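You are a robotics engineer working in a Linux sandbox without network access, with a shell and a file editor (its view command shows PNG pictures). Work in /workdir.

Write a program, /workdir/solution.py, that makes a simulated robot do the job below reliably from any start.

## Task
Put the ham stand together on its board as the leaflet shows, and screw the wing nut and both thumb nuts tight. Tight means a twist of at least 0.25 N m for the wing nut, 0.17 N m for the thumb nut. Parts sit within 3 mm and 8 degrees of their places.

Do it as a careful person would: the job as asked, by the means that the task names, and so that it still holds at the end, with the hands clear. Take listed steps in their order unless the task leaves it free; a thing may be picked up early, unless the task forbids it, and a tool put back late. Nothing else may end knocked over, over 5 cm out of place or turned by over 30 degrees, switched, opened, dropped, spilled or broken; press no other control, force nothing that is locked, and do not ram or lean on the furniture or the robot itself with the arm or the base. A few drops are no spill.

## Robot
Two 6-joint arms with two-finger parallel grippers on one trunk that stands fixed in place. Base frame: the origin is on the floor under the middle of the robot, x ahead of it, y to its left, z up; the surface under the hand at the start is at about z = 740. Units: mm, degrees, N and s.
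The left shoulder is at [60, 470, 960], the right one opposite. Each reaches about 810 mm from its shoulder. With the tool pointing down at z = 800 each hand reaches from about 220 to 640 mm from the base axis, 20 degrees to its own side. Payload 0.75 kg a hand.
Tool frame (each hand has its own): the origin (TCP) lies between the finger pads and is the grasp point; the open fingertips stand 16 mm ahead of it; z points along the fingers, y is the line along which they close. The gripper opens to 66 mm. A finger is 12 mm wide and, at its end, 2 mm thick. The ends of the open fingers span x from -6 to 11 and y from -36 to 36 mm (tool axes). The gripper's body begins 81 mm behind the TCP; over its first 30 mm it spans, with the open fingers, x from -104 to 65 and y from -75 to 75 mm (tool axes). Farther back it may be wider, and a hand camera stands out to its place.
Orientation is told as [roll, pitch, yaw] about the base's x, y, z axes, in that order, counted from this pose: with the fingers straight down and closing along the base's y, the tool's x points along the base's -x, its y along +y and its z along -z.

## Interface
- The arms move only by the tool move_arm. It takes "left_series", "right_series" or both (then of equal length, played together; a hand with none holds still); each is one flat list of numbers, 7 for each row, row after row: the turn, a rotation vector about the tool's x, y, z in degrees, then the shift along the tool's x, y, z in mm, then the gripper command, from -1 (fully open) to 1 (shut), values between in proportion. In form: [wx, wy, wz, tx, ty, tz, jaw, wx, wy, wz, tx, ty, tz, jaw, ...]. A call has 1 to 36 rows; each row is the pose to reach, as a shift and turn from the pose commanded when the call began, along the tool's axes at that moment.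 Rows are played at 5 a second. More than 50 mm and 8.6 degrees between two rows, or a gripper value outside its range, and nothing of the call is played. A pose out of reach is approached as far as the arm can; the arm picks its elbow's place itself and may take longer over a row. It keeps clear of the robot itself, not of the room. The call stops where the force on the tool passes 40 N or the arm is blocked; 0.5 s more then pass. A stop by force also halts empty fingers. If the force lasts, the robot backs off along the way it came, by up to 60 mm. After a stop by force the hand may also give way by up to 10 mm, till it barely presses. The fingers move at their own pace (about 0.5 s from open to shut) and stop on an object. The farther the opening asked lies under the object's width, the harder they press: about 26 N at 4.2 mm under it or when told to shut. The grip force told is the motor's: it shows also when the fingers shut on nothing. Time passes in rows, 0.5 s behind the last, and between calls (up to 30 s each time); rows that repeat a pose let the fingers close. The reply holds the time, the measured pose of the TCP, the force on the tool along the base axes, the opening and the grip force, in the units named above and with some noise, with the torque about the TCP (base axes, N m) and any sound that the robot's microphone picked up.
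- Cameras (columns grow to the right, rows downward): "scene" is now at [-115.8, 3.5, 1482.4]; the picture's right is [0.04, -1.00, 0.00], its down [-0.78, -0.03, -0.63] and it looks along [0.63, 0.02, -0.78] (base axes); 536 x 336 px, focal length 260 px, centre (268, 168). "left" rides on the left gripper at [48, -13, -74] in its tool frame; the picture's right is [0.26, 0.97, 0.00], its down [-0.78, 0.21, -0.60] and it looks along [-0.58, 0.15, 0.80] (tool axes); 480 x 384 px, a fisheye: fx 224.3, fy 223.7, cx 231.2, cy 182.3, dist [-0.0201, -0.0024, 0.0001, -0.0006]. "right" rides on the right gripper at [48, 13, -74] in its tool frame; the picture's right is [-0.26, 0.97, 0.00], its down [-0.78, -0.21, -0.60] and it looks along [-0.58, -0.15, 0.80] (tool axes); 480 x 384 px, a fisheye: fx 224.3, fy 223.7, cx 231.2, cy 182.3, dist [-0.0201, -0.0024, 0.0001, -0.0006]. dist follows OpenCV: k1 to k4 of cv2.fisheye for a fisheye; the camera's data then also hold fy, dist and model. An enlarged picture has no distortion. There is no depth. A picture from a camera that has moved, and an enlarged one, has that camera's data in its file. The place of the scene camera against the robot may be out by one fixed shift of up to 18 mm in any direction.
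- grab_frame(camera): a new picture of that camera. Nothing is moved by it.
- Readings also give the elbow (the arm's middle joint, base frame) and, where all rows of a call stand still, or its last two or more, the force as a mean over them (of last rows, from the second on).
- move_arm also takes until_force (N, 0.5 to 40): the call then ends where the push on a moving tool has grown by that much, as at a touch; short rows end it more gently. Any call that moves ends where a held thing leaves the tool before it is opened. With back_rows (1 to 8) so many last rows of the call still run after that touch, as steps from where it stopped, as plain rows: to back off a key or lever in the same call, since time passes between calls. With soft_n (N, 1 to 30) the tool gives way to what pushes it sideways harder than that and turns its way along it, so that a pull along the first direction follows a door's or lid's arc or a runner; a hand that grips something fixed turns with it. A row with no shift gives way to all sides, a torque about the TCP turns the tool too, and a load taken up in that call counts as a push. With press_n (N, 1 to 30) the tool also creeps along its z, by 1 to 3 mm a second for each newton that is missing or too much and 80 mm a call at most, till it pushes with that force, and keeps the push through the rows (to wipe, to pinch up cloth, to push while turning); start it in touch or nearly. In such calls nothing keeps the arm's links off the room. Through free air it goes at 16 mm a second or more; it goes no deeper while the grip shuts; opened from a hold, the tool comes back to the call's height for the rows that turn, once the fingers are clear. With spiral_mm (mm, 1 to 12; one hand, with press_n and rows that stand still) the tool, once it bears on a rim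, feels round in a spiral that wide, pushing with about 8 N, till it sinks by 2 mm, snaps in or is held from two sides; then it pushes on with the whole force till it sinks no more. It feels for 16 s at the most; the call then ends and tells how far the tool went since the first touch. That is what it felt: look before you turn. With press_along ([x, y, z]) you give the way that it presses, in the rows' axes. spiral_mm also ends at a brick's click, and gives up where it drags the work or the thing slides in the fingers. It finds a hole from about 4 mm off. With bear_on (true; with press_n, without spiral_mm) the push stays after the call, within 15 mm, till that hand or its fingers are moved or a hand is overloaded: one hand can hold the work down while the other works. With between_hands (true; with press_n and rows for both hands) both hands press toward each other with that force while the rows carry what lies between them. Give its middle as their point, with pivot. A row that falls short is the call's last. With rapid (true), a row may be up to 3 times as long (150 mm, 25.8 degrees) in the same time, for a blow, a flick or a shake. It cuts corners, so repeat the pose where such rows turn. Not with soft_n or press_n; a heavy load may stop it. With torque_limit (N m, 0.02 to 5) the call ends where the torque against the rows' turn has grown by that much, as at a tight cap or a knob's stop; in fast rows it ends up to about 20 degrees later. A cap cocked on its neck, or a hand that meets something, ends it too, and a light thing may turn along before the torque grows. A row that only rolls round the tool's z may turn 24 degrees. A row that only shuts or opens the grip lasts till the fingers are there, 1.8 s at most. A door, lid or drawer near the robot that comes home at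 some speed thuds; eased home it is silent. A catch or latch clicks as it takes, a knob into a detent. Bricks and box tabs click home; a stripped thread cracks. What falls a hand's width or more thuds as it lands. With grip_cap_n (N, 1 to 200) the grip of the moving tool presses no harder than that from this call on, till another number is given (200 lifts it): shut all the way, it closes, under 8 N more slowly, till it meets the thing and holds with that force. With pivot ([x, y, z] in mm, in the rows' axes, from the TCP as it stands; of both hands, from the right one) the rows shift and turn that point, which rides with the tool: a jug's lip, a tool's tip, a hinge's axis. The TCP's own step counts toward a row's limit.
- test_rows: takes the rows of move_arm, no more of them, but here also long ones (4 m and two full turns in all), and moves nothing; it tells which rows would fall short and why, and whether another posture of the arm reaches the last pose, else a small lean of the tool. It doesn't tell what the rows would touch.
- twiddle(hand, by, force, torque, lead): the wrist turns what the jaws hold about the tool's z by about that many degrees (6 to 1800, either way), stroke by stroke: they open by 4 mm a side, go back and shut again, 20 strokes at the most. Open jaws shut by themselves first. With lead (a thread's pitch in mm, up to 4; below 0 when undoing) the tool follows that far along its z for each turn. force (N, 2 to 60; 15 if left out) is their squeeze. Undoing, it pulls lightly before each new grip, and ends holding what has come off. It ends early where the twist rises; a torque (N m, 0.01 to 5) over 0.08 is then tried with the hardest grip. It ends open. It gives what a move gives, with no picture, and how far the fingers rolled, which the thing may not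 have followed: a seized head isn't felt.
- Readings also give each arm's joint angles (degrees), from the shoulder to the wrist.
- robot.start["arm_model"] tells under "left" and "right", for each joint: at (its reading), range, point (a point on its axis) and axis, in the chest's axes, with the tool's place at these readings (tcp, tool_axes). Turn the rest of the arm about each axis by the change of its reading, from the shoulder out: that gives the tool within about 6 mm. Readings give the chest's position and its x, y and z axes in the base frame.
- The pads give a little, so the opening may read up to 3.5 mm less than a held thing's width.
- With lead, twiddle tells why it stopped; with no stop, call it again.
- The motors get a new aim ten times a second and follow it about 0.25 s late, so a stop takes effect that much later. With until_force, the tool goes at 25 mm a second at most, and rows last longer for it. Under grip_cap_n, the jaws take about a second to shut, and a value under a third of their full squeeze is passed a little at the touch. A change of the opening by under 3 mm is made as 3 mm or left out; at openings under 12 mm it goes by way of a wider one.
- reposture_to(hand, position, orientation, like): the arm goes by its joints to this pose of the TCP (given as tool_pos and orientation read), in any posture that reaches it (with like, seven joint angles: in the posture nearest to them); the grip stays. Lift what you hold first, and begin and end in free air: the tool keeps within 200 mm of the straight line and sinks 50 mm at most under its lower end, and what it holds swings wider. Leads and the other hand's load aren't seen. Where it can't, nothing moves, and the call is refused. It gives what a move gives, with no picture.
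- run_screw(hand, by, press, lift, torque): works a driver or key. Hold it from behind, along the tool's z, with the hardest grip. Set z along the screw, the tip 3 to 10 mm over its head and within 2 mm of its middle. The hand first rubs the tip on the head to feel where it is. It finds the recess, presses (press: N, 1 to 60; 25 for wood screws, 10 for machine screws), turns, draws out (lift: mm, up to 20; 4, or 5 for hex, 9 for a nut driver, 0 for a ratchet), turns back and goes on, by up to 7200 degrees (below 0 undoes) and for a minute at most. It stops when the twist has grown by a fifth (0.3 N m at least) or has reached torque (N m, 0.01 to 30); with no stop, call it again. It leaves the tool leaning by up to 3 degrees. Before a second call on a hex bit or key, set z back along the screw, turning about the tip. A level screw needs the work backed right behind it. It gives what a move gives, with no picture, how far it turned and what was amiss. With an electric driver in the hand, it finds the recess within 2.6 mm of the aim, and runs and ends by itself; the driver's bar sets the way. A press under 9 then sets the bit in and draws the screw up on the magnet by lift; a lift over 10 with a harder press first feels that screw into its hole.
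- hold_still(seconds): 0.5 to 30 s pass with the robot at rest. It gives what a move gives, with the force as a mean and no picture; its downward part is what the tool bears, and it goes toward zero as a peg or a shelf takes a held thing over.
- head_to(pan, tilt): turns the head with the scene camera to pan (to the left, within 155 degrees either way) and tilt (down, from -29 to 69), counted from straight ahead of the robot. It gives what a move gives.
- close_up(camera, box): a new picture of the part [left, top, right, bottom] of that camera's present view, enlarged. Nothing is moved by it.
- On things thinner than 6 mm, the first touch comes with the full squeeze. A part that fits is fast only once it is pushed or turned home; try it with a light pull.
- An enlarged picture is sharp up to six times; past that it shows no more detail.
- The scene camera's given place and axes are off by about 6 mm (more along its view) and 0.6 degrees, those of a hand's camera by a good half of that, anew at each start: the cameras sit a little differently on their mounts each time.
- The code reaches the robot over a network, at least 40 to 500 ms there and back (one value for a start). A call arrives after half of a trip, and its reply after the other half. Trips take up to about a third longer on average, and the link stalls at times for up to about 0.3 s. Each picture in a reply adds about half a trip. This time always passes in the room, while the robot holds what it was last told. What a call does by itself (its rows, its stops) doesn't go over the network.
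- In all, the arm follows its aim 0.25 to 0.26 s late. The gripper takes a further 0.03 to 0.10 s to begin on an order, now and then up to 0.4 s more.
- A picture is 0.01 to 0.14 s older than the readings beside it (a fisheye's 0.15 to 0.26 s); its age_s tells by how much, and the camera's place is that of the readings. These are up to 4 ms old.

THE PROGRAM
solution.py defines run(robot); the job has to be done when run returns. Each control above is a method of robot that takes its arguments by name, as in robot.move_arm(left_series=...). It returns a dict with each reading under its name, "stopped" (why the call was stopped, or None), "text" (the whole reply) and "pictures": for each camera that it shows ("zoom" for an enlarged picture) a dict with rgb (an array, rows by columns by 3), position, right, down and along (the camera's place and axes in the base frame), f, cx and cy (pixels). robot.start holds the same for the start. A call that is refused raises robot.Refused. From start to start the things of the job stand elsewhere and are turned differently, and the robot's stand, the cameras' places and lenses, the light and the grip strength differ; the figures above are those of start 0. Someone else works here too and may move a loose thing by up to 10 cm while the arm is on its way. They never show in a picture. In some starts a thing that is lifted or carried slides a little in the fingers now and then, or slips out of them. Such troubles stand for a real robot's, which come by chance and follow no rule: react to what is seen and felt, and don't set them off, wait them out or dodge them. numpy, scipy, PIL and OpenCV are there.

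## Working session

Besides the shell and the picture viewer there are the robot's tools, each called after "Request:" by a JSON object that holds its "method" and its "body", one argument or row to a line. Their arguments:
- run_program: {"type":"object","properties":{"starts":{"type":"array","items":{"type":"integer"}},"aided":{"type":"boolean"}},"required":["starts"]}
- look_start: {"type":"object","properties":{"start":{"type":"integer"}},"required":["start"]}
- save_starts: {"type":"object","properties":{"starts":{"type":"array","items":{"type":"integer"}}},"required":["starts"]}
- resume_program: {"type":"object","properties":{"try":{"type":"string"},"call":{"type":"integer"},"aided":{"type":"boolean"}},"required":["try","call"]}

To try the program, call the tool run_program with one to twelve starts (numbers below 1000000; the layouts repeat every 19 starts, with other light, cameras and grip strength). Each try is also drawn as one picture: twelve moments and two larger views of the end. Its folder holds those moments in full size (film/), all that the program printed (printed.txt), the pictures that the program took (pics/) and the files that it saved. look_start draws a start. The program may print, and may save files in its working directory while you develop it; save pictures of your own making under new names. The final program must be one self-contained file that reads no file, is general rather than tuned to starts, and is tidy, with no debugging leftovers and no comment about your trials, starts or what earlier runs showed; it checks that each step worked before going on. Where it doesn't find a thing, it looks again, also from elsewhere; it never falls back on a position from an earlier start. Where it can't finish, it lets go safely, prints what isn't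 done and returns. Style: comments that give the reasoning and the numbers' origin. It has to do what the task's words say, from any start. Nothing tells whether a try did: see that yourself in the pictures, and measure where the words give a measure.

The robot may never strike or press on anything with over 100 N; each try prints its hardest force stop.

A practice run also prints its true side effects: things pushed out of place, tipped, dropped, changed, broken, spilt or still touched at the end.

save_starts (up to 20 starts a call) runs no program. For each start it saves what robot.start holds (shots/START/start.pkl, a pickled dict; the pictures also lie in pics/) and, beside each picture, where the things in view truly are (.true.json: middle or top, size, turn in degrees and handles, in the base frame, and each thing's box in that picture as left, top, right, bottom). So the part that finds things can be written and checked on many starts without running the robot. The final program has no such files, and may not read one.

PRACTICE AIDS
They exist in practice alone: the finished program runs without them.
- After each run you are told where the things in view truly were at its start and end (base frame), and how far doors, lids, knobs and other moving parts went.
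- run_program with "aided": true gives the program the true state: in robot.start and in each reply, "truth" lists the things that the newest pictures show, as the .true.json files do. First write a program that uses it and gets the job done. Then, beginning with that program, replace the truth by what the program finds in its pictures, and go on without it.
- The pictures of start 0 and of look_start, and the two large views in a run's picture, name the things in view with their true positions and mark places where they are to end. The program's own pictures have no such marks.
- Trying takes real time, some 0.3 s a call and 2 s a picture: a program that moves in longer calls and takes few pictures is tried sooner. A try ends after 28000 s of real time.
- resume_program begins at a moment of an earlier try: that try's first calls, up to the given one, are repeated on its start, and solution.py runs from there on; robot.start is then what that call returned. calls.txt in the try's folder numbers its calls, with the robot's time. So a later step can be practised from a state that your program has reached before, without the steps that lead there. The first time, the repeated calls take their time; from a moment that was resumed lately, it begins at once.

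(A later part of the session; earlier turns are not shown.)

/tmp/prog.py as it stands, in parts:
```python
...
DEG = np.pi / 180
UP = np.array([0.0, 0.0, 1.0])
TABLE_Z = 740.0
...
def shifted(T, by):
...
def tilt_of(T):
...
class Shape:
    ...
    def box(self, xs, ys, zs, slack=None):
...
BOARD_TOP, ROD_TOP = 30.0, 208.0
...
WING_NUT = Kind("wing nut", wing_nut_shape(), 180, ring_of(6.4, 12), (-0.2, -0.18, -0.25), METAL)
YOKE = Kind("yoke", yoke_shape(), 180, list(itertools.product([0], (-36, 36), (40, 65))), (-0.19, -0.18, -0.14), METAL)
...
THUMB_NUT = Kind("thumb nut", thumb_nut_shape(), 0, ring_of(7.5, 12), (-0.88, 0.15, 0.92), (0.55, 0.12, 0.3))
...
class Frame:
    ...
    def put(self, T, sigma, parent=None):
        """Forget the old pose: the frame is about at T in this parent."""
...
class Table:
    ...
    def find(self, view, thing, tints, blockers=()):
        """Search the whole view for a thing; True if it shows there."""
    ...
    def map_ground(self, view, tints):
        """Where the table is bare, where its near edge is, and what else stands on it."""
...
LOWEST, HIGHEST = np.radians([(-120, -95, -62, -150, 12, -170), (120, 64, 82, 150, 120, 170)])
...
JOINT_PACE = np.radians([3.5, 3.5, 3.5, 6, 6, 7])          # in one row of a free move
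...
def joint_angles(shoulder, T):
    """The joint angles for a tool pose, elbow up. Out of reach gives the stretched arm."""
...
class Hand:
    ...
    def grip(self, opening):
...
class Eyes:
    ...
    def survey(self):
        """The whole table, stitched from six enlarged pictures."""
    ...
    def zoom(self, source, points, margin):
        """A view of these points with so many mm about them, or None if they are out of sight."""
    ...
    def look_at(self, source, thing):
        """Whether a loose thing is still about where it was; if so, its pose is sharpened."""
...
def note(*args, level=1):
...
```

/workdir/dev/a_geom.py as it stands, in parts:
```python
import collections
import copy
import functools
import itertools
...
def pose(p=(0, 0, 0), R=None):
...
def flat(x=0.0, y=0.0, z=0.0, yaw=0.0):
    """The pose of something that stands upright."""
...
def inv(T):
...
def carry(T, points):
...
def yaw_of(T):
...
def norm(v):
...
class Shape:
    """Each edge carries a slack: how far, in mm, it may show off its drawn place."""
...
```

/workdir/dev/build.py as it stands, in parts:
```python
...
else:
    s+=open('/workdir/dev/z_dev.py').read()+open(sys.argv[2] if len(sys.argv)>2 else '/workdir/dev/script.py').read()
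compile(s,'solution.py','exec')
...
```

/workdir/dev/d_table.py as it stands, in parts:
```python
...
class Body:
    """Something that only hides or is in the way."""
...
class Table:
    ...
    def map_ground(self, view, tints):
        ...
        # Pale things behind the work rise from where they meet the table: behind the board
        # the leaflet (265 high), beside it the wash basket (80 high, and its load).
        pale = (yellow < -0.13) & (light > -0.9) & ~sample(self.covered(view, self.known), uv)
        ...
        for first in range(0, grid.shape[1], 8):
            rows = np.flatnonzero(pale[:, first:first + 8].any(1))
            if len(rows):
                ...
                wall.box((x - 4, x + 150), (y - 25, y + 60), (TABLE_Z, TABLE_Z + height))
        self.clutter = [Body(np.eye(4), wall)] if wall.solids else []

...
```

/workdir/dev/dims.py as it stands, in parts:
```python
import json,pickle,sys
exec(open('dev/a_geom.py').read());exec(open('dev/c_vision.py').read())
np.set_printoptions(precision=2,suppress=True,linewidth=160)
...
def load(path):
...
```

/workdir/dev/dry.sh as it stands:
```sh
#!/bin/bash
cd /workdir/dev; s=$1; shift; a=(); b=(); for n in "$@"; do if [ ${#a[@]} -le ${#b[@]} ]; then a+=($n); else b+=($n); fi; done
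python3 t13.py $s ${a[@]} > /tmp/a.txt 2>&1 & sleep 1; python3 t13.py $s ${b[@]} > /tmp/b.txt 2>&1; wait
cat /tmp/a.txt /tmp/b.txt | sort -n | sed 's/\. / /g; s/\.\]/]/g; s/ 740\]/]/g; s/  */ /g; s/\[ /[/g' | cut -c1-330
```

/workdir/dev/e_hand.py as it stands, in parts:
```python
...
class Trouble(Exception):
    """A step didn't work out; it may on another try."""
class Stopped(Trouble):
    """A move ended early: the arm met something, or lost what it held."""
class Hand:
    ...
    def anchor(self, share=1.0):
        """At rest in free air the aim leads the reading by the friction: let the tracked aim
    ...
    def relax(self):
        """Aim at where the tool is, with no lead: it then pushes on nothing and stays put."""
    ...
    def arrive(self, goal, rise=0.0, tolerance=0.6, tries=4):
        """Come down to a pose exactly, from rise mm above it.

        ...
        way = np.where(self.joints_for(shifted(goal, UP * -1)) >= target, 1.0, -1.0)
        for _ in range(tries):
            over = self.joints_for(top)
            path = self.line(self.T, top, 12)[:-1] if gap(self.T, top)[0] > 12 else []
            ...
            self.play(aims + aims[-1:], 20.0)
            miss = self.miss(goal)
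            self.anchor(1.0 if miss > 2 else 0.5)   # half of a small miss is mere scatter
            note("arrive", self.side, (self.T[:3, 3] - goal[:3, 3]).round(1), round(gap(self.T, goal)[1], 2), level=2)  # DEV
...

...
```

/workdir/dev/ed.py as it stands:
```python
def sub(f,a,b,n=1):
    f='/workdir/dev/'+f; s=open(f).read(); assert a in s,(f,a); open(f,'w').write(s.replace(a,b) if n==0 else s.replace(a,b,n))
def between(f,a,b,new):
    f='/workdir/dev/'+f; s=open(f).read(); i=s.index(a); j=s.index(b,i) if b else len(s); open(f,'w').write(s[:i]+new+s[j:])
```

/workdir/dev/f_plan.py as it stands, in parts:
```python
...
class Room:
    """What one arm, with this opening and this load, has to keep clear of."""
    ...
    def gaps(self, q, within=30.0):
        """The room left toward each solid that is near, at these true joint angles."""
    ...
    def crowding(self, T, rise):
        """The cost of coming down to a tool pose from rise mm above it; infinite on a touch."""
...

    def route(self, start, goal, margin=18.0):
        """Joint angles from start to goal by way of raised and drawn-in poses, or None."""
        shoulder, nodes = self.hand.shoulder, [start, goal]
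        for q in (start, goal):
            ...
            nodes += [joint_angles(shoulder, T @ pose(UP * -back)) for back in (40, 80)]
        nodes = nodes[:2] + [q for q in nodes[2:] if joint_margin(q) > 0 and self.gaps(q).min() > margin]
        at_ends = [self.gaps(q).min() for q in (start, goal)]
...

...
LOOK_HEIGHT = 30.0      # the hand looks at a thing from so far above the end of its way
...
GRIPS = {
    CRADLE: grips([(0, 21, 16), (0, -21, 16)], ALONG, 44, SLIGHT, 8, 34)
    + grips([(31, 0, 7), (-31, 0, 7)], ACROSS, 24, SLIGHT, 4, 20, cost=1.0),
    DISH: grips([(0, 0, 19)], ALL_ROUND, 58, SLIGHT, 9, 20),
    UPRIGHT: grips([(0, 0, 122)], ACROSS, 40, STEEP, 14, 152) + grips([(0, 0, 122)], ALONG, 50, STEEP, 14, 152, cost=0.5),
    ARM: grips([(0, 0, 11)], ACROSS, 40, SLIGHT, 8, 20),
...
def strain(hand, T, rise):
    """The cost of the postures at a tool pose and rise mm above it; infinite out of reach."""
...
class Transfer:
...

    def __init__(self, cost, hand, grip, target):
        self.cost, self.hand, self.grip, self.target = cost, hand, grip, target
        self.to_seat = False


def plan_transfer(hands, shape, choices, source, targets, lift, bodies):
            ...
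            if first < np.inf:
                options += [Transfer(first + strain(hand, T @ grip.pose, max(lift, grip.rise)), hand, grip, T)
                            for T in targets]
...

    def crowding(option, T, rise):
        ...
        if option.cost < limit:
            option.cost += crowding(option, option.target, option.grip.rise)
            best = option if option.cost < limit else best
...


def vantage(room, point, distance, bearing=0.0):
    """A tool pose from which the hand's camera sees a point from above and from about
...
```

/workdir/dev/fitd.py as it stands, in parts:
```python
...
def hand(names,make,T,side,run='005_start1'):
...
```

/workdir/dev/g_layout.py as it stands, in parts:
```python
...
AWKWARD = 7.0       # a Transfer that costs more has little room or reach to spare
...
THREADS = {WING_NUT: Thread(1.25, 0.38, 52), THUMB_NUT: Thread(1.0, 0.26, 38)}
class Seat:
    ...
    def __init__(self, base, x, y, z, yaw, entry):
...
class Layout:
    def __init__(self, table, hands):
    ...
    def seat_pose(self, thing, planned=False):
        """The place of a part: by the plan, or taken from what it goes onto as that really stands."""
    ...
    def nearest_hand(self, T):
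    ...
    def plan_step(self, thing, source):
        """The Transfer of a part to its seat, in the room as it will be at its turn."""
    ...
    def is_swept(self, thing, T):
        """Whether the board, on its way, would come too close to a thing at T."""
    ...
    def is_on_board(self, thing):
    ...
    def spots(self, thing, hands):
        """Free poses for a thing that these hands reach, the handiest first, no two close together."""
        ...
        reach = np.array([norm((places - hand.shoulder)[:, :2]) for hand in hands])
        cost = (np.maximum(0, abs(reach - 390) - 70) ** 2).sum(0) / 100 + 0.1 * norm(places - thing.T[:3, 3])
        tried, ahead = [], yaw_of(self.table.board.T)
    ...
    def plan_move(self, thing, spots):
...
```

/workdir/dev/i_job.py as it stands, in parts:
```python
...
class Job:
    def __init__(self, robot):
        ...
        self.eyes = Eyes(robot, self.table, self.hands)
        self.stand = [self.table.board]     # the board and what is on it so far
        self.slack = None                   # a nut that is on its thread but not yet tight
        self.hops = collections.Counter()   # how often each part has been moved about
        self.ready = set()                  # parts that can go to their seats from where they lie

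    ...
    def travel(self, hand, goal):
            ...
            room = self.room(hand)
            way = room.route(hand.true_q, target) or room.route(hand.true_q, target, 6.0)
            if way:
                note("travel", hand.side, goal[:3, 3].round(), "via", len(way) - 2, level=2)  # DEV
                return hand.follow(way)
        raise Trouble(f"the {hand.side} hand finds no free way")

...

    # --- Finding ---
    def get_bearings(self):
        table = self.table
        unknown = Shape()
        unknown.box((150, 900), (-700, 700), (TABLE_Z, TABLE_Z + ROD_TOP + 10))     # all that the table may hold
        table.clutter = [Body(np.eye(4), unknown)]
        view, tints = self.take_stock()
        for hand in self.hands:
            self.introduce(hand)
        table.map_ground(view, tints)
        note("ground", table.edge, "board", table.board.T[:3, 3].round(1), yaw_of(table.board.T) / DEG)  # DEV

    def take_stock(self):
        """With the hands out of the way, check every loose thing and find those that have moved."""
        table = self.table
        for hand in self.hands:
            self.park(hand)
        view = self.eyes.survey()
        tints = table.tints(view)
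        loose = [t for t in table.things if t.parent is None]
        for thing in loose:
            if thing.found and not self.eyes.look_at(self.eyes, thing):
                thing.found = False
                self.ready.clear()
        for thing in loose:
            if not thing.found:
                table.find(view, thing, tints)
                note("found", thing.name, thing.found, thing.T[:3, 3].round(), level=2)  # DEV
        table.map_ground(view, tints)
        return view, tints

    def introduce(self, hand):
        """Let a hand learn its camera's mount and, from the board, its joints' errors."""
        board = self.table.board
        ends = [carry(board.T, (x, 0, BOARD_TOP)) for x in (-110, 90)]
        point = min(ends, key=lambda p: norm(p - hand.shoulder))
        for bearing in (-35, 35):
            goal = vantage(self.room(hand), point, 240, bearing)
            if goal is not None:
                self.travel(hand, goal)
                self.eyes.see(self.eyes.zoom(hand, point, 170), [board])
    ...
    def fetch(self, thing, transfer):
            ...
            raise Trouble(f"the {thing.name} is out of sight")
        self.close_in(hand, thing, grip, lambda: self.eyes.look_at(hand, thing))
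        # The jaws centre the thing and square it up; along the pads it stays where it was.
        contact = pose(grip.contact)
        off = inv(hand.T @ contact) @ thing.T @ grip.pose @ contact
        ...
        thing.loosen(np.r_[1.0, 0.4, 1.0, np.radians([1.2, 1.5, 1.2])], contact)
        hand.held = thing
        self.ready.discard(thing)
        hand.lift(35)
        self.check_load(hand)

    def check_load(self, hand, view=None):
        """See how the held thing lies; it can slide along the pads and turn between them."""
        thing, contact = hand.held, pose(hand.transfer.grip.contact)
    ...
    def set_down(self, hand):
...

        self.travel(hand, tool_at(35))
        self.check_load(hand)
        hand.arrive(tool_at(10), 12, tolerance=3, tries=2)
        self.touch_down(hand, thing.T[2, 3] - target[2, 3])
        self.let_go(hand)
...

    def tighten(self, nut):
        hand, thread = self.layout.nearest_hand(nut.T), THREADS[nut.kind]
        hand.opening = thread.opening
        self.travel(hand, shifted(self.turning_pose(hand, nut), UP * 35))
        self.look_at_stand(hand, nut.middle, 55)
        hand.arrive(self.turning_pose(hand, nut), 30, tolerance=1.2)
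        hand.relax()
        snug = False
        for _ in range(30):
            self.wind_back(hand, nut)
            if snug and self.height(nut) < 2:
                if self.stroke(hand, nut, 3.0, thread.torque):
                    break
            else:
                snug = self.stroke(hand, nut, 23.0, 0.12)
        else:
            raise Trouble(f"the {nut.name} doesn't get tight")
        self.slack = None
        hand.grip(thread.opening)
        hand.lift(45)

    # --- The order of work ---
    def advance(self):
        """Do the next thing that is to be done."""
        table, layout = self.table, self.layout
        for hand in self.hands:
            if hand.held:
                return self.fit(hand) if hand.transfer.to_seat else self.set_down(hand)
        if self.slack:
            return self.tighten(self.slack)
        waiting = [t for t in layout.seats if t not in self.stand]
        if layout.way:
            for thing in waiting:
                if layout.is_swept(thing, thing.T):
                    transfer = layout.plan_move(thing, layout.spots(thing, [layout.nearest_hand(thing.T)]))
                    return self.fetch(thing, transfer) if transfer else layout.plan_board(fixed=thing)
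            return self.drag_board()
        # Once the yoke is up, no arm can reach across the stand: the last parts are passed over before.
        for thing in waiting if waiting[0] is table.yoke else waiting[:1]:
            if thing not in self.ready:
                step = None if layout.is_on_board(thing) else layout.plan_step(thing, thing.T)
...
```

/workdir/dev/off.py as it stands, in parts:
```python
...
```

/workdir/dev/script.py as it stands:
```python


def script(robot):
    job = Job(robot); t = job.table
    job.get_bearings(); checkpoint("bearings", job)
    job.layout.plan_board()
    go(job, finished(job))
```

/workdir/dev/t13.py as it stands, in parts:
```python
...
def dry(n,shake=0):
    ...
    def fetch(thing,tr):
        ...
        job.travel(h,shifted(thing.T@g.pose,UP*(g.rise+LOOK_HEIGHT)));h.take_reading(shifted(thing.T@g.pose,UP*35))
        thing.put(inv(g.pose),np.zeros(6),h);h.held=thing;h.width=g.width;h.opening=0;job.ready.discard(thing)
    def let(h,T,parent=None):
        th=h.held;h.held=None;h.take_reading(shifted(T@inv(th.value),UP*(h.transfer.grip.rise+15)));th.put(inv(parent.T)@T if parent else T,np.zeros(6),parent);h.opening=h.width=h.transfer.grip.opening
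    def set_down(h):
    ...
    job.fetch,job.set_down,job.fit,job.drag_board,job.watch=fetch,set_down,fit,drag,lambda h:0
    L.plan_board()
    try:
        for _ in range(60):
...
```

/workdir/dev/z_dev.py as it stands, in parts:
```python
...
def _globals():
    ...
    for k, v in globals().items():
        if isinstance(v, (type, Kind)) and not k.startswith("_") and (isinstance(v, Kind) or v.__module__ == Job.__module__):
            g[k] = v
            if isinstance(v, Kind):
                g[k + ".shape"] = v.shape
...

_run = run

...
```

```bash
cd /workdir/dev; python3 - <<'EOF'
from ed import *
sub('f_plan.py','option.cost += crowding(option, option.target, option.grip.rise)','option.cost += crowding(option, option.target, option.grip.rise + LOOK_HEIGHT)')
sub('f_plan.py','''    def route(self, start, goal, margin=18.0):
        """Joint angles from start to goal by way of raised and drawn-in poses, or None."""
''','''    def route(self, start, goal, margin, scatter=0):
        """Joint angles from start to goal by way of raised and drawn-in poses, and of so many
        poses scattered about those; or None."""
''')
sub('f_plan.py','''        nodes = nodes[:2] + [q for q in nodes[2:] if''','''        random = np.random.default_rng(scatter)
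        nodes += [np.clip(q + random.normal(0, 2.5 * JOINT_PACE), LOWEST + DEG, HIGHEST - DEG)
                  for q in random.choice(nodes, scatter)]
        nodes = nodes[:2] + [q for q in nodes[2:] if''')
sub('i_job.py','''            way = room.route(hand.true_q, target) or room.route(hand.true_q, target, 6.0)
            if way:
                note("travel", hand.side, goal[:3, 3].round(), "via", len(way) - 2, level=2)  # DEV
                return hand.follow(way)
''','''            for margin, scatter in ((18, 0), (15, 60), (6, 0), (6, 100)) if room.gaps(target).min() > 0 else ():
                way = room.route(hand.true_q, target, margin, scatter)
                if way:
                    note("travel", hand.side, goal[:3, 3].round(), "via", len(way) - 2, margin, level=2)  # DEV
                    return hand.follow(way)
''')
EOF
cat > t16.py <<'EOF'
from t13 import *
job,v=make(12);tb,L=job.table,job.layout
t=tb.wing_nut;print(t.T[:3,3],tilt_of(t.T)/DEG,t.T[:3,:3]*100)
h=job.hands[0]
for b in tb.clutter:
    for c in b.shape.corners: print(c.min(0),c.max(0),end=';')
print()
for g in GRIPS[WING_NUT]:
    T=t.T@g.pose;s=strain(h,T,g.rise+LOOK_HEIGHT)
    out=[]
    for name,bodies in (('none',[]),('self',[t]),('tray',tb.trays),('clutter',tb.clutter),('board',[tb.board])):
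        r=Room(h,bodies,g.opening);out.append(min(r.gaps(joint_angles(h.shoulder,shifted(T,UP*z))).min() for z in (0,25,50)))
    print(g.width,g.lean,g.opening,round(s,1),np.array(out),T[:3,2]*100)
EOF
python3 t16.py
```

```text
[475. 414. 747.] 26.09063975375676 [[ 83.  34.  43.]
 [-35.  93.  -7.]
 [-43. -10.  90.]]
[ 631. -165.  740.] [ 785.  -80. 1010.];[ 631. -125.  740.] [ 785.  -40. 1010.];[641. -85. 740.] [ 795.    0. 1010.];[646. -45. 740.] [ 800.   40. 1010.];[651.  -5. 740.] [ 805.   80. 1010.];[556.  35. 740.] [ 710.  120. 1010.];[556.  75. 740.] [ 710.  160. 1010.];[561. 115. 740.] [ 715.  200. 1010.];[571. 155. 740.] [ 725.  240. 1010.];[571. 195. 740.] [ 725.  280. 1010.];[576. 235. 740.] [ 730.  320. 1010.];[581. 275. 740.] [ 735.  360. 1010.];[506. 435. 740.] [660. 520. 840.];[506. 475. 740.] [660. 560. 840.];[506. 515. 740.] [660. 600. 840.];[546. 555. 740.] [700. 640. 840.];[501. 635. 740.] [655. 720. 840.];
17 0 31 0.5 [  7.   7.   0. -32.   7.] [-43.   7. -90.]
17 12 31 1.5 [  7.   7.   1. -36.   7.] [-60.  14. -79.]
17 -12 31 0.0 [  7.   7.   0. -19.   7.] [-25.  -1. -97.]
17 24 31 inf [-15. -15. -15. -42. -15.] [-74.  20. -65.]
17 -24 31 0.0 [ 7.  7. -2. -9.  7.] [  -6.   -8. -100.]
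17 36 31 inf [-41. -41. -41. -46. -41.] [-84.  26. -47.]
17 0 31 1.7 [  4.   4.   2. -32.   4.] [-43.   7. -90.]
17 12 31 1.5 [  5.   5.   3. -19.   5.] [-25.  -1. -97.]
17 -12 31 1.7 [  3.   3.   1. -36.   3.] [-60.  14. -79.]
17 24 31 1.2 [ 7.  7.  3. -9.  7.] [  -6.   -8. -100.]
17 -24 31 inf [  2.   2.   1. -36.   2.] [-74.  20. -65.]
17 36 31 0.5 [ 7.  7.  2. -9.  7.] [ 14. -15. -98.]
17 0 25 0.5 [  7.   4.   1. -32.   7.] [-43.   7. -90.]
17 12 25 1.5 [  8.   4.   1. -36.   8.] [-60.  14. -79.]
17 -12 25 0.0 [  7.   4.   0. -19.   7.] [-25.  -1. -97.]
17 24 25 inf [-15. -15. -15. -42. -15.] [-74.  20. -65.]
17 -24 25 0.0 [ 8.  4. -2. -9.  8.] [  -6.   -8. -100.]
17 36 25 inf [-41. -41. -41. -46. -41.] [-84.  26. -47.]
17 0 25 1.7 [  4.   4.   3. -32.   4.] [-43.   7. -90.]
17 12 25 1.5 [  6.   4.   3. -19.   6.] [-25.  -1. -97.]
17 -12 25 1.7 [  3.   3.   2. -36.   3.] [-60.  14. -79.]
17 24 25 1.2 [ 7.  4.  3. -9.  7.] [  -6.   -8. -100.]
17 -24 25 inf [  2.   2.   2. -36.   2.] [-74.  20. -65.]
17 36 25 0.5 [ 7.  4.  3. -9.  7.] [ 14. -15. -98.]
41 0 55 0.5 [ -0.  -0.  -0. -31.  -0.] [-43.   7. -90.]
41 12 55 0.3 [ -0.  -0.  -0. -15.  -0.] [-35.  26. -90.]
41 -12 55 0.7 [ -1.  -1.  -1. -40.  -1.] [-50. -13. -86.]
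41 24 55 0.3 [ -1.  -1.  -1. -11.  -1.] [-26.  44. -86.]
41 -24 55 1.1 [ -2.  -2.  -2. -45.  -2.] [-54. -32. -78.]
41 36 55 0.4 [-1. -1. -1. -4. -7.] [-15.  60. -78.]
41 0 55 0.5 [ -0.  -0.  -0. -29.  -0.] [-43.   7. -90.]
41 12 55 0.8 [ -1.  -1.  -1. -46.  -1.] [-50. -13. -86.]
41 -12 55 0.4 [ -0.  -0.  -0. -15.  -0.] [-35.  26. -90.]
41 24 55 1.1 [ -1.  -1.  -1. -47.  -1.] [-54. -32. -78.]
41 -24 55 0.3 [ -1.  -1.  -1. -12.  -1.] [-26.  44. -86.]
41 36 55 1.5 [ -4.  -4.  -4. -48.  -4.] [-55. -49. -67.]
41 0 49 0.5 [  1.   1.   1. -31.   1.] [-43.   7. -90.]
41 12 49 0.3 [  1.   1.   1. -15.   1.] [-35.  26. -90.]
41 -12 49 0.7 [  0.   0.   0. -40.   0.] [-50. -13. -86.]
41 24 49 0.3 [  0.   0.   0. -11.   0.] [-26.  44. -86.]
41 -24 49 1.1 [ -0.  -0.  -0. -45.  -0.] [-54. -32. -78.]
41 36 49 0.4 [ 0.  0.  0. -4. -7.] [-15.  60. -78.]
41 0 49 0.5 [  1.   1.   1. -29.   1.] [-43.   7. -90.]
41 12 49 0.8 [  0.   0.   0. -46.   0.] [-50. -13. -86.]
41 -12 49 0.4 [  1.   1.   1. -15.   1.] [-35.  26. -90.]
41 24 49 1.1 [  0.   0.   0. -47.   0.] [-54. -32. -78.]
41 -24 49 0.3 [  0.   0.   0. -12.   0.] [-26.  44. -86.]
41 36 49 1.5 [ -4.  -4.  -4. -48.  -4.] [-55. -49. -67.]
```

```bash
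cd /workdir; python3 - <<'EOF'
import json,glob
for n in (0,2,12,14):
    f=glob.glob(f'shots/{n}/pics/*scene*.true.json')[0]
    d=json.load(open(f)); d=d if isinstance(d,list) else d.get('things',d)
    print(n,[ (t['name']) for t in d])
    for t in d:
        if 'bask' in t['name'] or 'leaf' in t['name'] or 'cloth' in t['name'] or 'wash' in t['name']: print('  ',t)
EOF
python3 - <<'EOF'
import pickle,cv2,numpy as np
Ts,C,P=pickle.load(open('/tmp/found12.pkl','rb'))
im=np.clip(P['rgb'],0,255).astype(np.uint8)[...,::-1];print(im.shape)
cv2.imwrite('/tmp/m.jpg',im[:,:im.shape[1]//2])
EOF
```

```text
0 ['ham stand board', 'hip cradle', 'drip dish', 'dark upright', 'stand arm', 'hoof yoke', 'clamp bar', 'wing nut', 'thumb nut', 'thumb nut', 'yoke tray', 'upright tray']
2 ['ham stand board', 'hip cradle', 'drip dish', 'dark upright', 'stand arm', 'hoof yoke', 'clamp bar', 'wing nut', 'thumb nut', 'thumb nut', 'upright tray', 'yoke tray']
12 ['ham stand board', 'hip cradle', 'drip dish', 'dark upright', 'stand arm', 'hoof yoke', 'clamp bar', 'wing nut', 'thumb nut', 'thumb nut', 'upright tray', 'yoke tray', 'ham stand leaflet', 'yellow t-shirt', 'white wash basket']
   {'name': 'ham stand leaflet', 'centre': [650.0, 87.0, 873.0], 'size': [420.0, 193.0, 265.0], 'yaw': -97.0, 'tilt': 0, 'foot_top_z': [740.0, 1005.0], 'box': [207, 28, 316, 119]}
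   {'name': 'white wash basket', 'centre': [648.0, 575.0, 780.0], 'size': [300.0, 215.0, 80.0], 'yaw': 0.0, 'tilt': 0, 'foot_top_z': [740.0, 820.0], 'box': [115, 59, 187, 118]}
14 ['ham stand board', 'hip cradle', 'drip dish', 'dark upright', 'stand arm', 'hoof yoke', 'clamp bar', 'wing nut', 'thumb nut', 'thumb nut', 'yoke tray', 'upright tray', 'ham stand leaflet']
   {'name': 'ham stand leaflet', 'centre': [738.0, -60.0, 873.0], 'size': [420.0, 193.0, 265.0], 'yaw': -90.0, 'tilt': 0, 'foot_top_z': [740.0, 1005.0], 'box': [185, 84, 299, 171]}
(567, 1569, 3)
```

View /tmp/m.jpg

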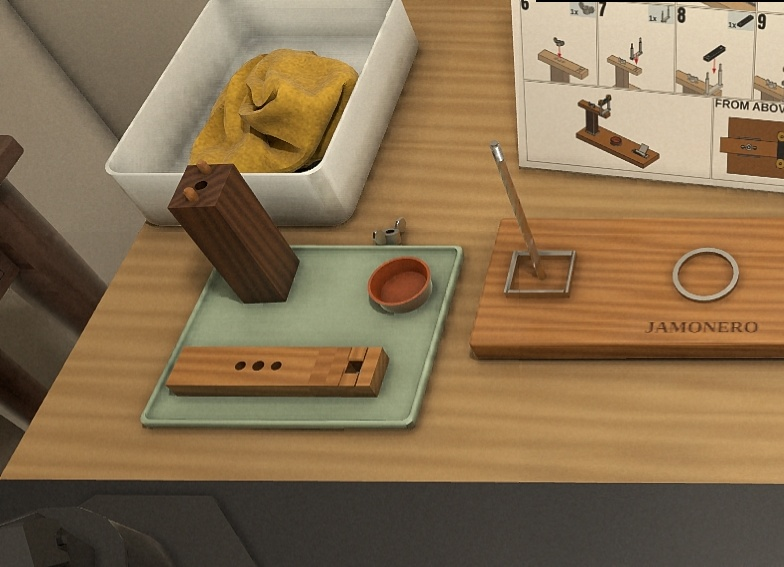

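```bash
cd /workdir/dev; python3 - <<'EOF'
from ed import *
between('d_table.py','            rows = np.flatnonzero(pale[:, first','        self.clutter = [Body(np.eye(4), wall)]','''            foot = grid[:, first:first + 8][pale[:, first:first + 8]]
            if len(foot):
                x, y = foot[:, 0].min(), foot[foot[:, 0] < foot[:, 0].min() + 150, 1]
                height = 270 if abs(y.mean() - self.board.T[1, 3]) < 290 else 82
                wall.box((x - 8, x + 150), (y.min() - 10, y.max() + 10), (TABLE_Z, TABLE_Z + height))
''')
sub('d_table.py','(80 high, and its load)','(80 high)')
EOF
python3 t16.py | sed -n '4,20p'; time ./dry.sh 0 2 3 9 12 14 15 16 8 | sed 's/drag:[^ ]*\[/D[/; s/ dis:l0w58c. upr:l0w40c1 arm:l0w40c./ ../; s/w2[04]//g'
```

```text
[ 627. -145.  740.] [ 785.  -95. 1010.];[ 627. -110.  740.] [ 785.  -55. 1010.];[637. -70. 740.] [ 795.  -15. 1010.];[642. -30. 740.] [ 800.   25. 1010.];[647.  10. 740.] [ 805.   65. 1010.];[552.  50. 740.] [ 710.  105. 1010.];[552.  90. 740.] [ 710.  145. 1010.];[557. 130. 740.] [ 715.  185. 1010.];[567. 170. 740.] [ 725.  225. 1010.];[567. 210. 740.] [ 725.  265. 1010.];[572. 250. 740.] [ 730.  305. 1010.];[577. 290. 740.] [ 735.  335. 1010.];[502. 460. 740.] [660. 505. 822.];[502. 490. 740.] [660. 545. 822.];[502. 530. 740.] [660. 585. 822.];[542. 570. 740.] [700. 595. 822.];[497. 660. 740.] [655. 690. 822.];
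17 0 31 0.5 [  7.   7.   0. -11.   7.] [-43.   7. -90.]
17 12 31 1.5 [  7.   7.   1. -11.   7.] [-60.  14. -79.]
17 -12 31 0.0 [ 7.  7.  0. -1.  7.] [-25.  -1. -97.]
17 24 31 inf [-15. -15. -15. -17. -15.] [-74.  20. -65.]
17 -24 31 0.0 [ 7.  7. -2.  7.  7.] [  -6.   -8. -100.]
17 36 31 inf [-41. -41. -41. -41. -41.] [-84.  26. -47.]
17 0 31 1.7 [  4.   4.   2. -11.   4.] [-43.   7. -90.]
17 12 31 1.5 [ 5.  5.  3. -1.  5.] [-25.  -1. -97.]
17 -12 31 1.7 [  3.   3.   1. -11.   3.] [-60.  14. -79.]
17 24 31 1.2 [7. 7. 3. 2. 7.] [  -6.   -8. -100.]
17 -24 31 inf [  2.   2.   1. -11.   2.] [-74.  20. -65.]
17 36 31 0.5 [7. 7. 2. 2. 7.] [ 14. -15. -98.]
17 0 25 0.5 [  7.   4.   1. -11.   7.] [-43.   7. -90.]
17 12 25 1.5 [  8.   4.   1. -11.   8.] [-60.  14. -79.]
17 -12 25 0.0 [ 7.  4.  0. -1.  7.] [-25.  -1. -97.]
17 24 25 inf [-15. -15. -15. -17. -15.] [-74.  20. -65.]
2 34s D[345 0]-89 cra:r12w44c4 .. win:l36w17c5[505 345 746] win:l0w41c4 cla:r0c4[324 -62 770] cla:l12c6[430 300 746] thu:r0c5[298 -63 770] thu:l24c4[490 285 746] thu:r0c5[298 -63 770] thu:l12c4[340 345] yok:r30w11c2 cla:l0c2 thu:l0c3 thu:l0c3
3 42s cla:r0c4[520 -555 ] D[348 3]-88 cra:r12w44c4 dis:l12w58c2 upr:l0w40c1 arm:l0w40c3 win:l0w41c4 cla:r0c3[328 -60 770] cla:l12c7[430 300 746] thu:r0c3[302 -61 770] thu:l24c4[400 360 746] thu:r12c3[302 -61 770] thu:l24c5[460 360 746] yok:r30w11c2 cla:l0c2 thu:l0c3 thu:l0c3
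8 43s cla:r0c6[265 -150 ] D[358 32]-82 cra:r12w44c4 .. win:l0w17c4 thu:r0c4[319 -36 770] thu:r0c3[250 0] thu:r0c4[319 -36 770] thu:l12c4[385 360 746] yok:r45w11c2 cla:l24c8 thu:l0c2 thu:l0c2
9 40s D[343 4]-89 cra:r12w44c4 .. win:l0w41c4 cla:r12c7[322 -58 770] cla:l0c5[430 300 746] thu:r0c4[296 -59 770] thu:l24c4[400 360 746] thu:r0c4[296 -59 770] thu:l24c4[460 360 746] yok:r30w11c2 cla:l0c2 thu:l0c3 thu:l0c3
12 50s D[308 75]-90 cra:r0w44c4 .. win:l36w17c9[430 420 746] win:l0w41c4 cla:r0c5[286 13 770] cla:l0c4[400 435 746] thu:r0c4[260 13 770] thu:l0c3[370 375 746] thu:r0c4[260 13 770] thu:l0c3[505 390] yok:r45w11c2 cla:l0c2 thu:l0c3 thu:l0c2
14 9s D[421 -50]54 cra:r0w44c4[295 30] cra:l0w44c6 dis:l24w58c4 upr:l65w50c5 arm:l0w40c4[310 15] arm:r0w40c3 win:l0w41c4[265 0] win:r0w41c3 yok:r0w11c0 cla:r0c4 thu:r0c3 thu:r0c3
15 36s D[356 43]-91 cra:r12w44c4 .. win:l0w41c4 cla:r0c5[333 -19 770] cla:l0c4[415 390 746] thu:r0c3[307 -18 770] thu:l0c4[430 330 746] yok:r45w11c2 cla:l0c2 thu:l0c3 TROUBLE no hand can take the thumb nut to its place
16 35s cla:r0c5[325 -555 ] D[347 -0]-87 cra:r12w44c4 dis:l24w58c3 upr:l0w40c1 arm:l0w40c3 win:l-12w41c7[520 390 746] win:l0w41c4 cla:r0c4[328 -63 770] cla:l12c7[430 300 746] thu:r0c4[302 -64 770] thu:l24c5[490 285 746] thu:r24c6[302 -64 770] thu:l24c4[295 300] yok:r30w11c2 cla:l0c2 thu:l
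real	2m52.001s
user	4m47.186s
sys	0m0.435s
```

```bash
cd /workdir/dev
python3 - <<'EOF'
from ed import *
sub('g_layout.py','+ 0.1 * norm(places - thing.T[:3, 3])','+ 0.03 * norm(places - thing.T[:3, 3])')
sub('e_hand.py','''        for _ in range(tries):
            over =''','''        for attempt in range(tries):
            over =''')
sub('e_hand.py','''            miss = self.miss(goal)
            self.anchor(''','''            if self.T[2, 3] - goal[2, 3] > (4 if attempt else 8):   # more than friction accounts for
                raise Stopped("something is in the way")
            miss = self.miss(goal)
            self.anchor(''')
sub('f_plan.py','''    def __init__(self, cost, hand, grip, target):
        self.cost, self.hand, self.grip, self.target = cost, hand, grip, target
''','''    def __init__(self, cost, hand, grip, source, target):
        self.cost, self.hand, self.grip, self.source, self.target = cost, hand, grip, source, target
''')
sub('f_plan.py','max(lift, grip.rise)), hand, grip, T)','max(lift, grip.rise)), hand, grip, source, T)')
between('i_job.py','    # --- Finding ---','    def introduce','''    # --- Finding ---
    def get_bearings(self):
        table = self.table
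        unknown = Shape()
        unknown.box((150, 900), (-700, 700), (TABLE_Z, TABLE_Z + ROD_TOP + 10))     # all that the table may hold
        table.clutter = [Body(np.eye(4), unknown)]
        view, tints = self.take_stock()
        if not table.board.found:
            self.search(table.board)
        for hand in self.hands:
            self.introduce(hand)
        table.map_ground(view, tints)
        note("ground", table.edge, "board", table.board.T[:3, 3].round(1), yaw_of(table.board.T) / DEG)  # DEV
        self.layout.plan_board()
        self.oriented = True

    def take_stock(self):
        """With the hands out of the way, check every loose thing and find those that have moved."""
        table = self.table
        for hand in self.hands:
            self.park(hand)
        view = self.eyes.survey()
        tints = table.tints(view)
        loose = [t for t in table.things if t.parent is None]
        for thing in loose:
            if thing.found and not self.eyes.look_at(self.eyes, thing):
                thing.found = False
                self.ready.clear()
        for thing in loose:
            if not thing.found:
                table.find(view, thing, tints)
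                note("found", thing.name, thing.found, thing.T[:3, 3].round(), level=2)  # DEV
        table.map_ground(view, tints)
        return view, tints

    def search(self, thing):
        """Go over the table with the hands' cameras, beginning where the thing was last seen."""
        points = [np.array([x, y, TABLE_Z]) for x in (290, 500) for y in range(-500, 501, 200)]
        for point in sorted(points, key=lambda p: norm(p - thing.T[:3, 3])):
            hand = self.layout.nearest_hand(pose(point))
            self.park(self.other(hand))
            goal = vantage(self.room(hand), point, 260)
            if goal is not None:
                self.travel(hand, goal)
                view = self.eyes.zoom(hand, point, max(150, thing.kind.radius))
                if self.table.find(view, thing, self.table.tints(view), hand.bodies()):
                    note("searched", thing.name, thing.T[:3, 3].round())  # DEV
                    return
        raise Trouble(f"the {thing.name} is nowhere to be seen")

''')
sub('i_job.py','''        self.stand = [self.table.board]     #''','''        self.oriented = False
        self.stand = [self.table.board]     #''')
sub('i_job.py','''        self.close_in(hand, thing, grip, lambda: self.eyes.look_at(hand, thing))
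''','''        self.close_in(hand, thing, grip, lambda: self.eyes.look_at(hand, thing))
        transfer.source = thing.T
''')
sub('i_job.py','''        hand.held = thing
        self.ready.discard(thing)
''','''        hand.held = thing
        self.ready.discard(thing)
        if transfer.to_seat:    # of the ways that it can lie on its seat, the planned one now counts as unturned
            turn = -yaw_of(inv(self.layout.seat_pose(thing, planned=True)) @ transfer.target)
            thing.turn(turn)
            transfer.source = transfer.source @ flat(yaw=turn)
''')
between('i_job.py','    def tighten(self, nut):','','''    def tighten(self, nut):
        hand, thread, rise = self.layout.nearest_hand(nut.T), THREADS[nut.kind], nut.kind.height + 15
        hand.opening = thread.opening
        self.travel(hand, shifted(self.turning_pose(hand, nut), UP * rise))
        self.look_at_stand(hand, nut.middle, 55)
        hand.arrive(self.turning_pose(hand, nut), rise, tolerance=1.2)
        hand.relax()
        snug = False
        for _ in range(30):
            self.wind_back(hand, nut)
            if snug and self.height(nut) < 2:
                if self.stroke(hand, nut, 3.0, thread.torque):
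                    break
            else:
                snug = self.stroke(hand, nut, 23.0, 0.12)
        else:
            raise Trouble(f"the {nut.name} doesn't get tight")
        self.slack = None
        hand.grip(thread.opening)
        hand.lift(rise)
        self.look_at_stand(hand, nut.middle, 55)

    # --- The order of work ---
    @property
    def waiting(self):
        return [t for t in self.layout.seats if t not in self.stand]

    def advance(self):
        """Do the next thing that is to be done."""
        if not self.oriented:
            return self.get_bearings()
        for hand in self.hands:
            if hand.held:
                return self.fit(hand) if hand.transfer.to_seat else self.set_down(hand)
        if self.slack:
            return self.tighten(self.slack)
        for thing in self.waiting:      # what isn't found could be in the way
            if not thing.found and (thing is self.waiting[0] or thing not in self.sought):
                self.sought.add(thing)
                return self.search(thing)
        if self.layout.way:
            return self.move_board()
        # Once the yoke is up, an arm can hardly reach across the stand: the last parts are passed over before.
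        for thing in self.waiting if self.waiting[0] is self.table.yoke else self.waiting[:1]:
            transfer = thing.found and thing not in self.ready and self.plan_detour(thing)
            if transfer:
                self.hops[thing] += 1
                return self.fetch(thing, transfer)
        thing = self.waiting[0]
        transfer = self.layout.plan_step(thing, thing.T)
        if transfer is None:
            self.ready.clear()
            raise Trouble(f"no hand can take the {thing.name} to its place")
        transfer.to_seat = True
        self.fetch(thing, transfer)

    def move_board(self):
        layout = self.layout
        for thing in self.waiting:
            if thing.found and layout.is_swept(thing, thing.T):
                transfer = layout.plan_move(thing, layout.spots(thing, [layout.nearest_hand(thing.T)]))
                return self.fetch(thing, transfer) if transfer else layout.plan_board(fixed=thing)
        self.drag_board()

    def plan_detour(self, thing):
        """A Transfer to a handier place, if the part can't well go to its seat from where it lies."""
        layout = self.layout
        step = None if layout.is_on_board(thing) else layout.plan_step(thing, thing.T)
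        if (step is None or step.cost > AWKWARD + 3) and self.hops[thing] < 6:
            hop = layout.plan_hop(thing)
            if hop and (step is None or hop.cost < step.cost - 2):
                return hop
        if step:
            self.ready.add(thing)
        return None

    def recover(self):
        """After a trouble: ease off, get clear, and see how things stand."""
        for hand in self.hands:
            hand.relax()
            if hand.held and hand.width < hand.transfer.grip.width - 6:     # it has slipped out
                hand.held.put(hand.held.T, np.zeros(6))
                hand.held.found, hand.held = False, None
            if hand.held:
                hand.transfer.troubles += 1
                if hand.transfer.troubles > 1 and hand.held.kind is not YOKE:   # begin anew with a fresh grip
                    hand.transfer.reverse()
            elif hand.opening == 0:
                hand.grip(hand.width + 14)
            if hand.T[2, 3] < 1060:
                hand.lift(30)
        if self.oriented:
            self.take_stock()

    def withdraw(self):
        """Put back what a hand still holds, and take both hands away."""
        for hand in self.hands:
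            for _ in range(3):
                try:
                    if hand.held:
                        hand.transfer.reverse()
                        self.set_down(hand)
                    self.park(hand)
                    break
                except (Trouble, self.robot.Refused):
                    hand.anchor()

    def report(self):
        self.look_at_stand(self.eyes, carry(self.table.board.T, (0, 0, 120)), 230)
        faults = [f"the {thing.name} isn't on the stand" for thing in self.waiting]
        faults += [f"the {self.slack.name} isn't tight"] if self.slack else []
        print("Not done: " + "; ".join(faults) if faults else "The ham stand is put together and its nuts are tight.")


def run(robot):
    job = Job(robot)
    troubles, troubled = 0, False
    while (job.waiting or job.slack) and troubles < 12:
        try:
            if troubled:
                job.recover()
            troubled = False
            job.advance()
            progress(job)  # DEV
        except (Trouble, robot.Refused) as trouble:
            print("Trouble:", trouble)
            note("TROUBLE", trouble, traceback.extract_tb(trouble.__traceback__)[2:6] and [f.name for f in traceback.extract_tb(trouble.__traceback__)[2:6]])  # DEV
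            troubles, troubled = troubles + 1, True
    job.withdraw()
    job.report()
''')
sub('i_job.py','''        self.ready = set()  ''','''        self.sought = set()                 # parts that the hands have looked for
        self.ready = set()  ''')
sub('f_plan.py','''        self.to_seat = False

''','''        self.to_seat, self.troubles = False, 0

    def reverse(self):
        """The thing is to go back where it came from."""
        self.target, self.to_seat = self.source, False

''')
sub('i_job.py','''        self.travel(hand, tool_at(35))
        self.check_load(hand)
''','''        self.travel(hand, tool_at(35))
        with contextlib.suppress(Trouble):      # unseen, it can still be set down by feel
            self.check_load(hand)
''')
sub('a_geom.py','import copy\n','import contextlib\nimport copy\n')
# harness
between('z_dev.py','_run = run','','''_run, _Job = run, Job


def progress(job):
    n = len(job.stand), job.slack, job.oriented
    if n != getattr(STATE, "seen", None):
        STATE.seen = n
        truth(job); checkpoint(f"s{len(job.stand)}{'a' if job.slack else ''}", job)


def run(robot):
    robot = STATE.robot = Logged(robot)
    try:
        script(robot)
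    except Exception:
        note(traceback.format_exc()); print(' | '.join(l.strip() for l in traceback.format_exc().splitlines() if 'File' in l or ':' in l)[-400:])
    note("end", STATE.calls, "calls", STATE.time, "s", round(time.time() - STATE.t0), "real", level=0)


def resumed(robot, name):
    """The checkpoint of that name whose readings match the robot's."""
    best = None
    for path in glob.glob(f"/workdir/runs/{name}"):
        job = restore(path, robot)
        d = sum(norm(h.reading[:3, 3] - robot.start[h.side + "_tool_pos"]) for h in job.hands)
        if best is None or d < best[0]: best = d, path
    note("resumed", best)
    STATE.job = restore(best[1], robot)
    return STATE.job
''')
sub('i_job.py','''    job = Job(robot)
    troubles, troubled''','''    job = Job(robot)
    troubles, troubled''')
open('/workdir/dev/script.py','w').write('''

def script(robot):
    _run(robot)
''')
open('/workdir/dev/x1.py','w').write('''

def script(robot):
    global Job
    job = resumed(robot, "RUNS")
    Job = lambda robot: job
    _run(robot)
''')
sub('z_dev.py','v.__module__ == Job.__module__','v.__module__ == _Job.__module__')
sub('z_dev.py','''not k.startswith("_") and''','''(not k.startswith("_") or k == "_Job") and''')
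sub('z_dev.py','''            g[k] = v
''','''            g[k.lstrip("_")] = v
''')
sub('t13.py','''job.ready.discard(thing)
''','''job.ready.discard(thing)
        if tr.to_seat: thing.turn(-yaw_of(inv(L.seat_pose(thing,planned=True))@tr.target))
''')
sub('t13.py','''    L.plan_board()
''','''    L.plan_board();job.oriented=True
''')
EOF
cat > res.sh <<'EOF'
#!/bin/bash
# res.sh 'run-glob/ck_name.pkl' : dev build that resumes from that checkpoint
sed "s#RUNS#$1#" /workdir/dev/x1.py > /tmp/x1.py; python3 /workdir/dev/build.py dev /tmp/x1.py
EOF
chmod +x res.sh; time ./dry.sh 1 8 15 | sed 's/drag:[^ ]*\[/D[/; s/ dis:l0w58c. upr:l0w40c1 arm:l0w40c./ ../; s/w2[04]//g'; python3 build.py
```

```text
8 45s cla:r0c6[265 -150 ] D[358 32]-82 cra:r12w44c4 .. win:l0w17c4 thu:r0c4[322 -32 770] thu:l12c4[385 360 746] thu:r0c4[322 -32 770] thu:l24c4[445 360 746] yok:r45w11c2 cla:l24c7 thu:l0c2 thu:l0c2
15 39s D[356 43]-91 cra:r12w44c4 .. win:l0w41c4 cla:r0c5[336 -20 770] cla:l0c4[415 390 746] thu:r0c3[310 -19 770] thu:l0c4[475 330 746] yok:r45w11c2 cla:l0c2 thu:l0c3 TROUBLE no hand can take the thumb nut to its place
dev 2266 lines
real	0m45.722s
user	1m24.220s
sys	0m0.216s
```

```bash
cd /workdir/dev; python3 t14.py 15 17; cat > t16.py <<'EOF'
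from t13 import *
job,v=make(15);tb,L=job.table,job.layout
for t in tb.nuts:
    print(t.T[:3,3],tilt_of(t.T)/DEG)
    for h in job.hands:
        best=[]
        for g in GRIPS[THUMB_NUT]:
            T=t.T@g.pose;s=strain(h,T,g.rise+LOOK_HEIGHT)
            if s<np.inf:
                out=[]
                for name,bodies in (('none',[]),('tray',tb.trays),('clutter',tb.clutter),('yoke',[tb.yoke])):
                    r=Room(h,bodies,g.opening);out.append(min(r.gaps(joint_angles(h.shoulder,shifted(T,UP*z))).min() for z in (0,25,50)))
                best.append((min(out),g.lean,g.opening,np.array(out)))
        print(h.side,len(best),sorted(best,key=lambda b:-b[0])[:3])
EOF
python3 t16.py
```

```text
[ 456. -462.  740.] 0.009247948300000211
left 0 []
right 264 [(np.float64(2.6185980385345147), 36, 32, array([3., 3., 3., 3.])), (np.float64(2.6184737645132827), 36, 38, array([3., 3., 3., 3.])), (np.float64(2.6181009226469314), 36, 32, array([3., 3., 3., 3.]))]
[ 385. -227.  746.] 0.014115946985443566
left 0 []
right 262 [(np.float64(0.5669423482158891), 0, 32, array([9., 1., 9., 9.])), (np.float64(0.024827841387946137), 12, 32, array([8., 0., 8., 8.])), (np.float64(0.011768606709097185), 12, 32, array([8., 0., 8., 8.]))]
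```

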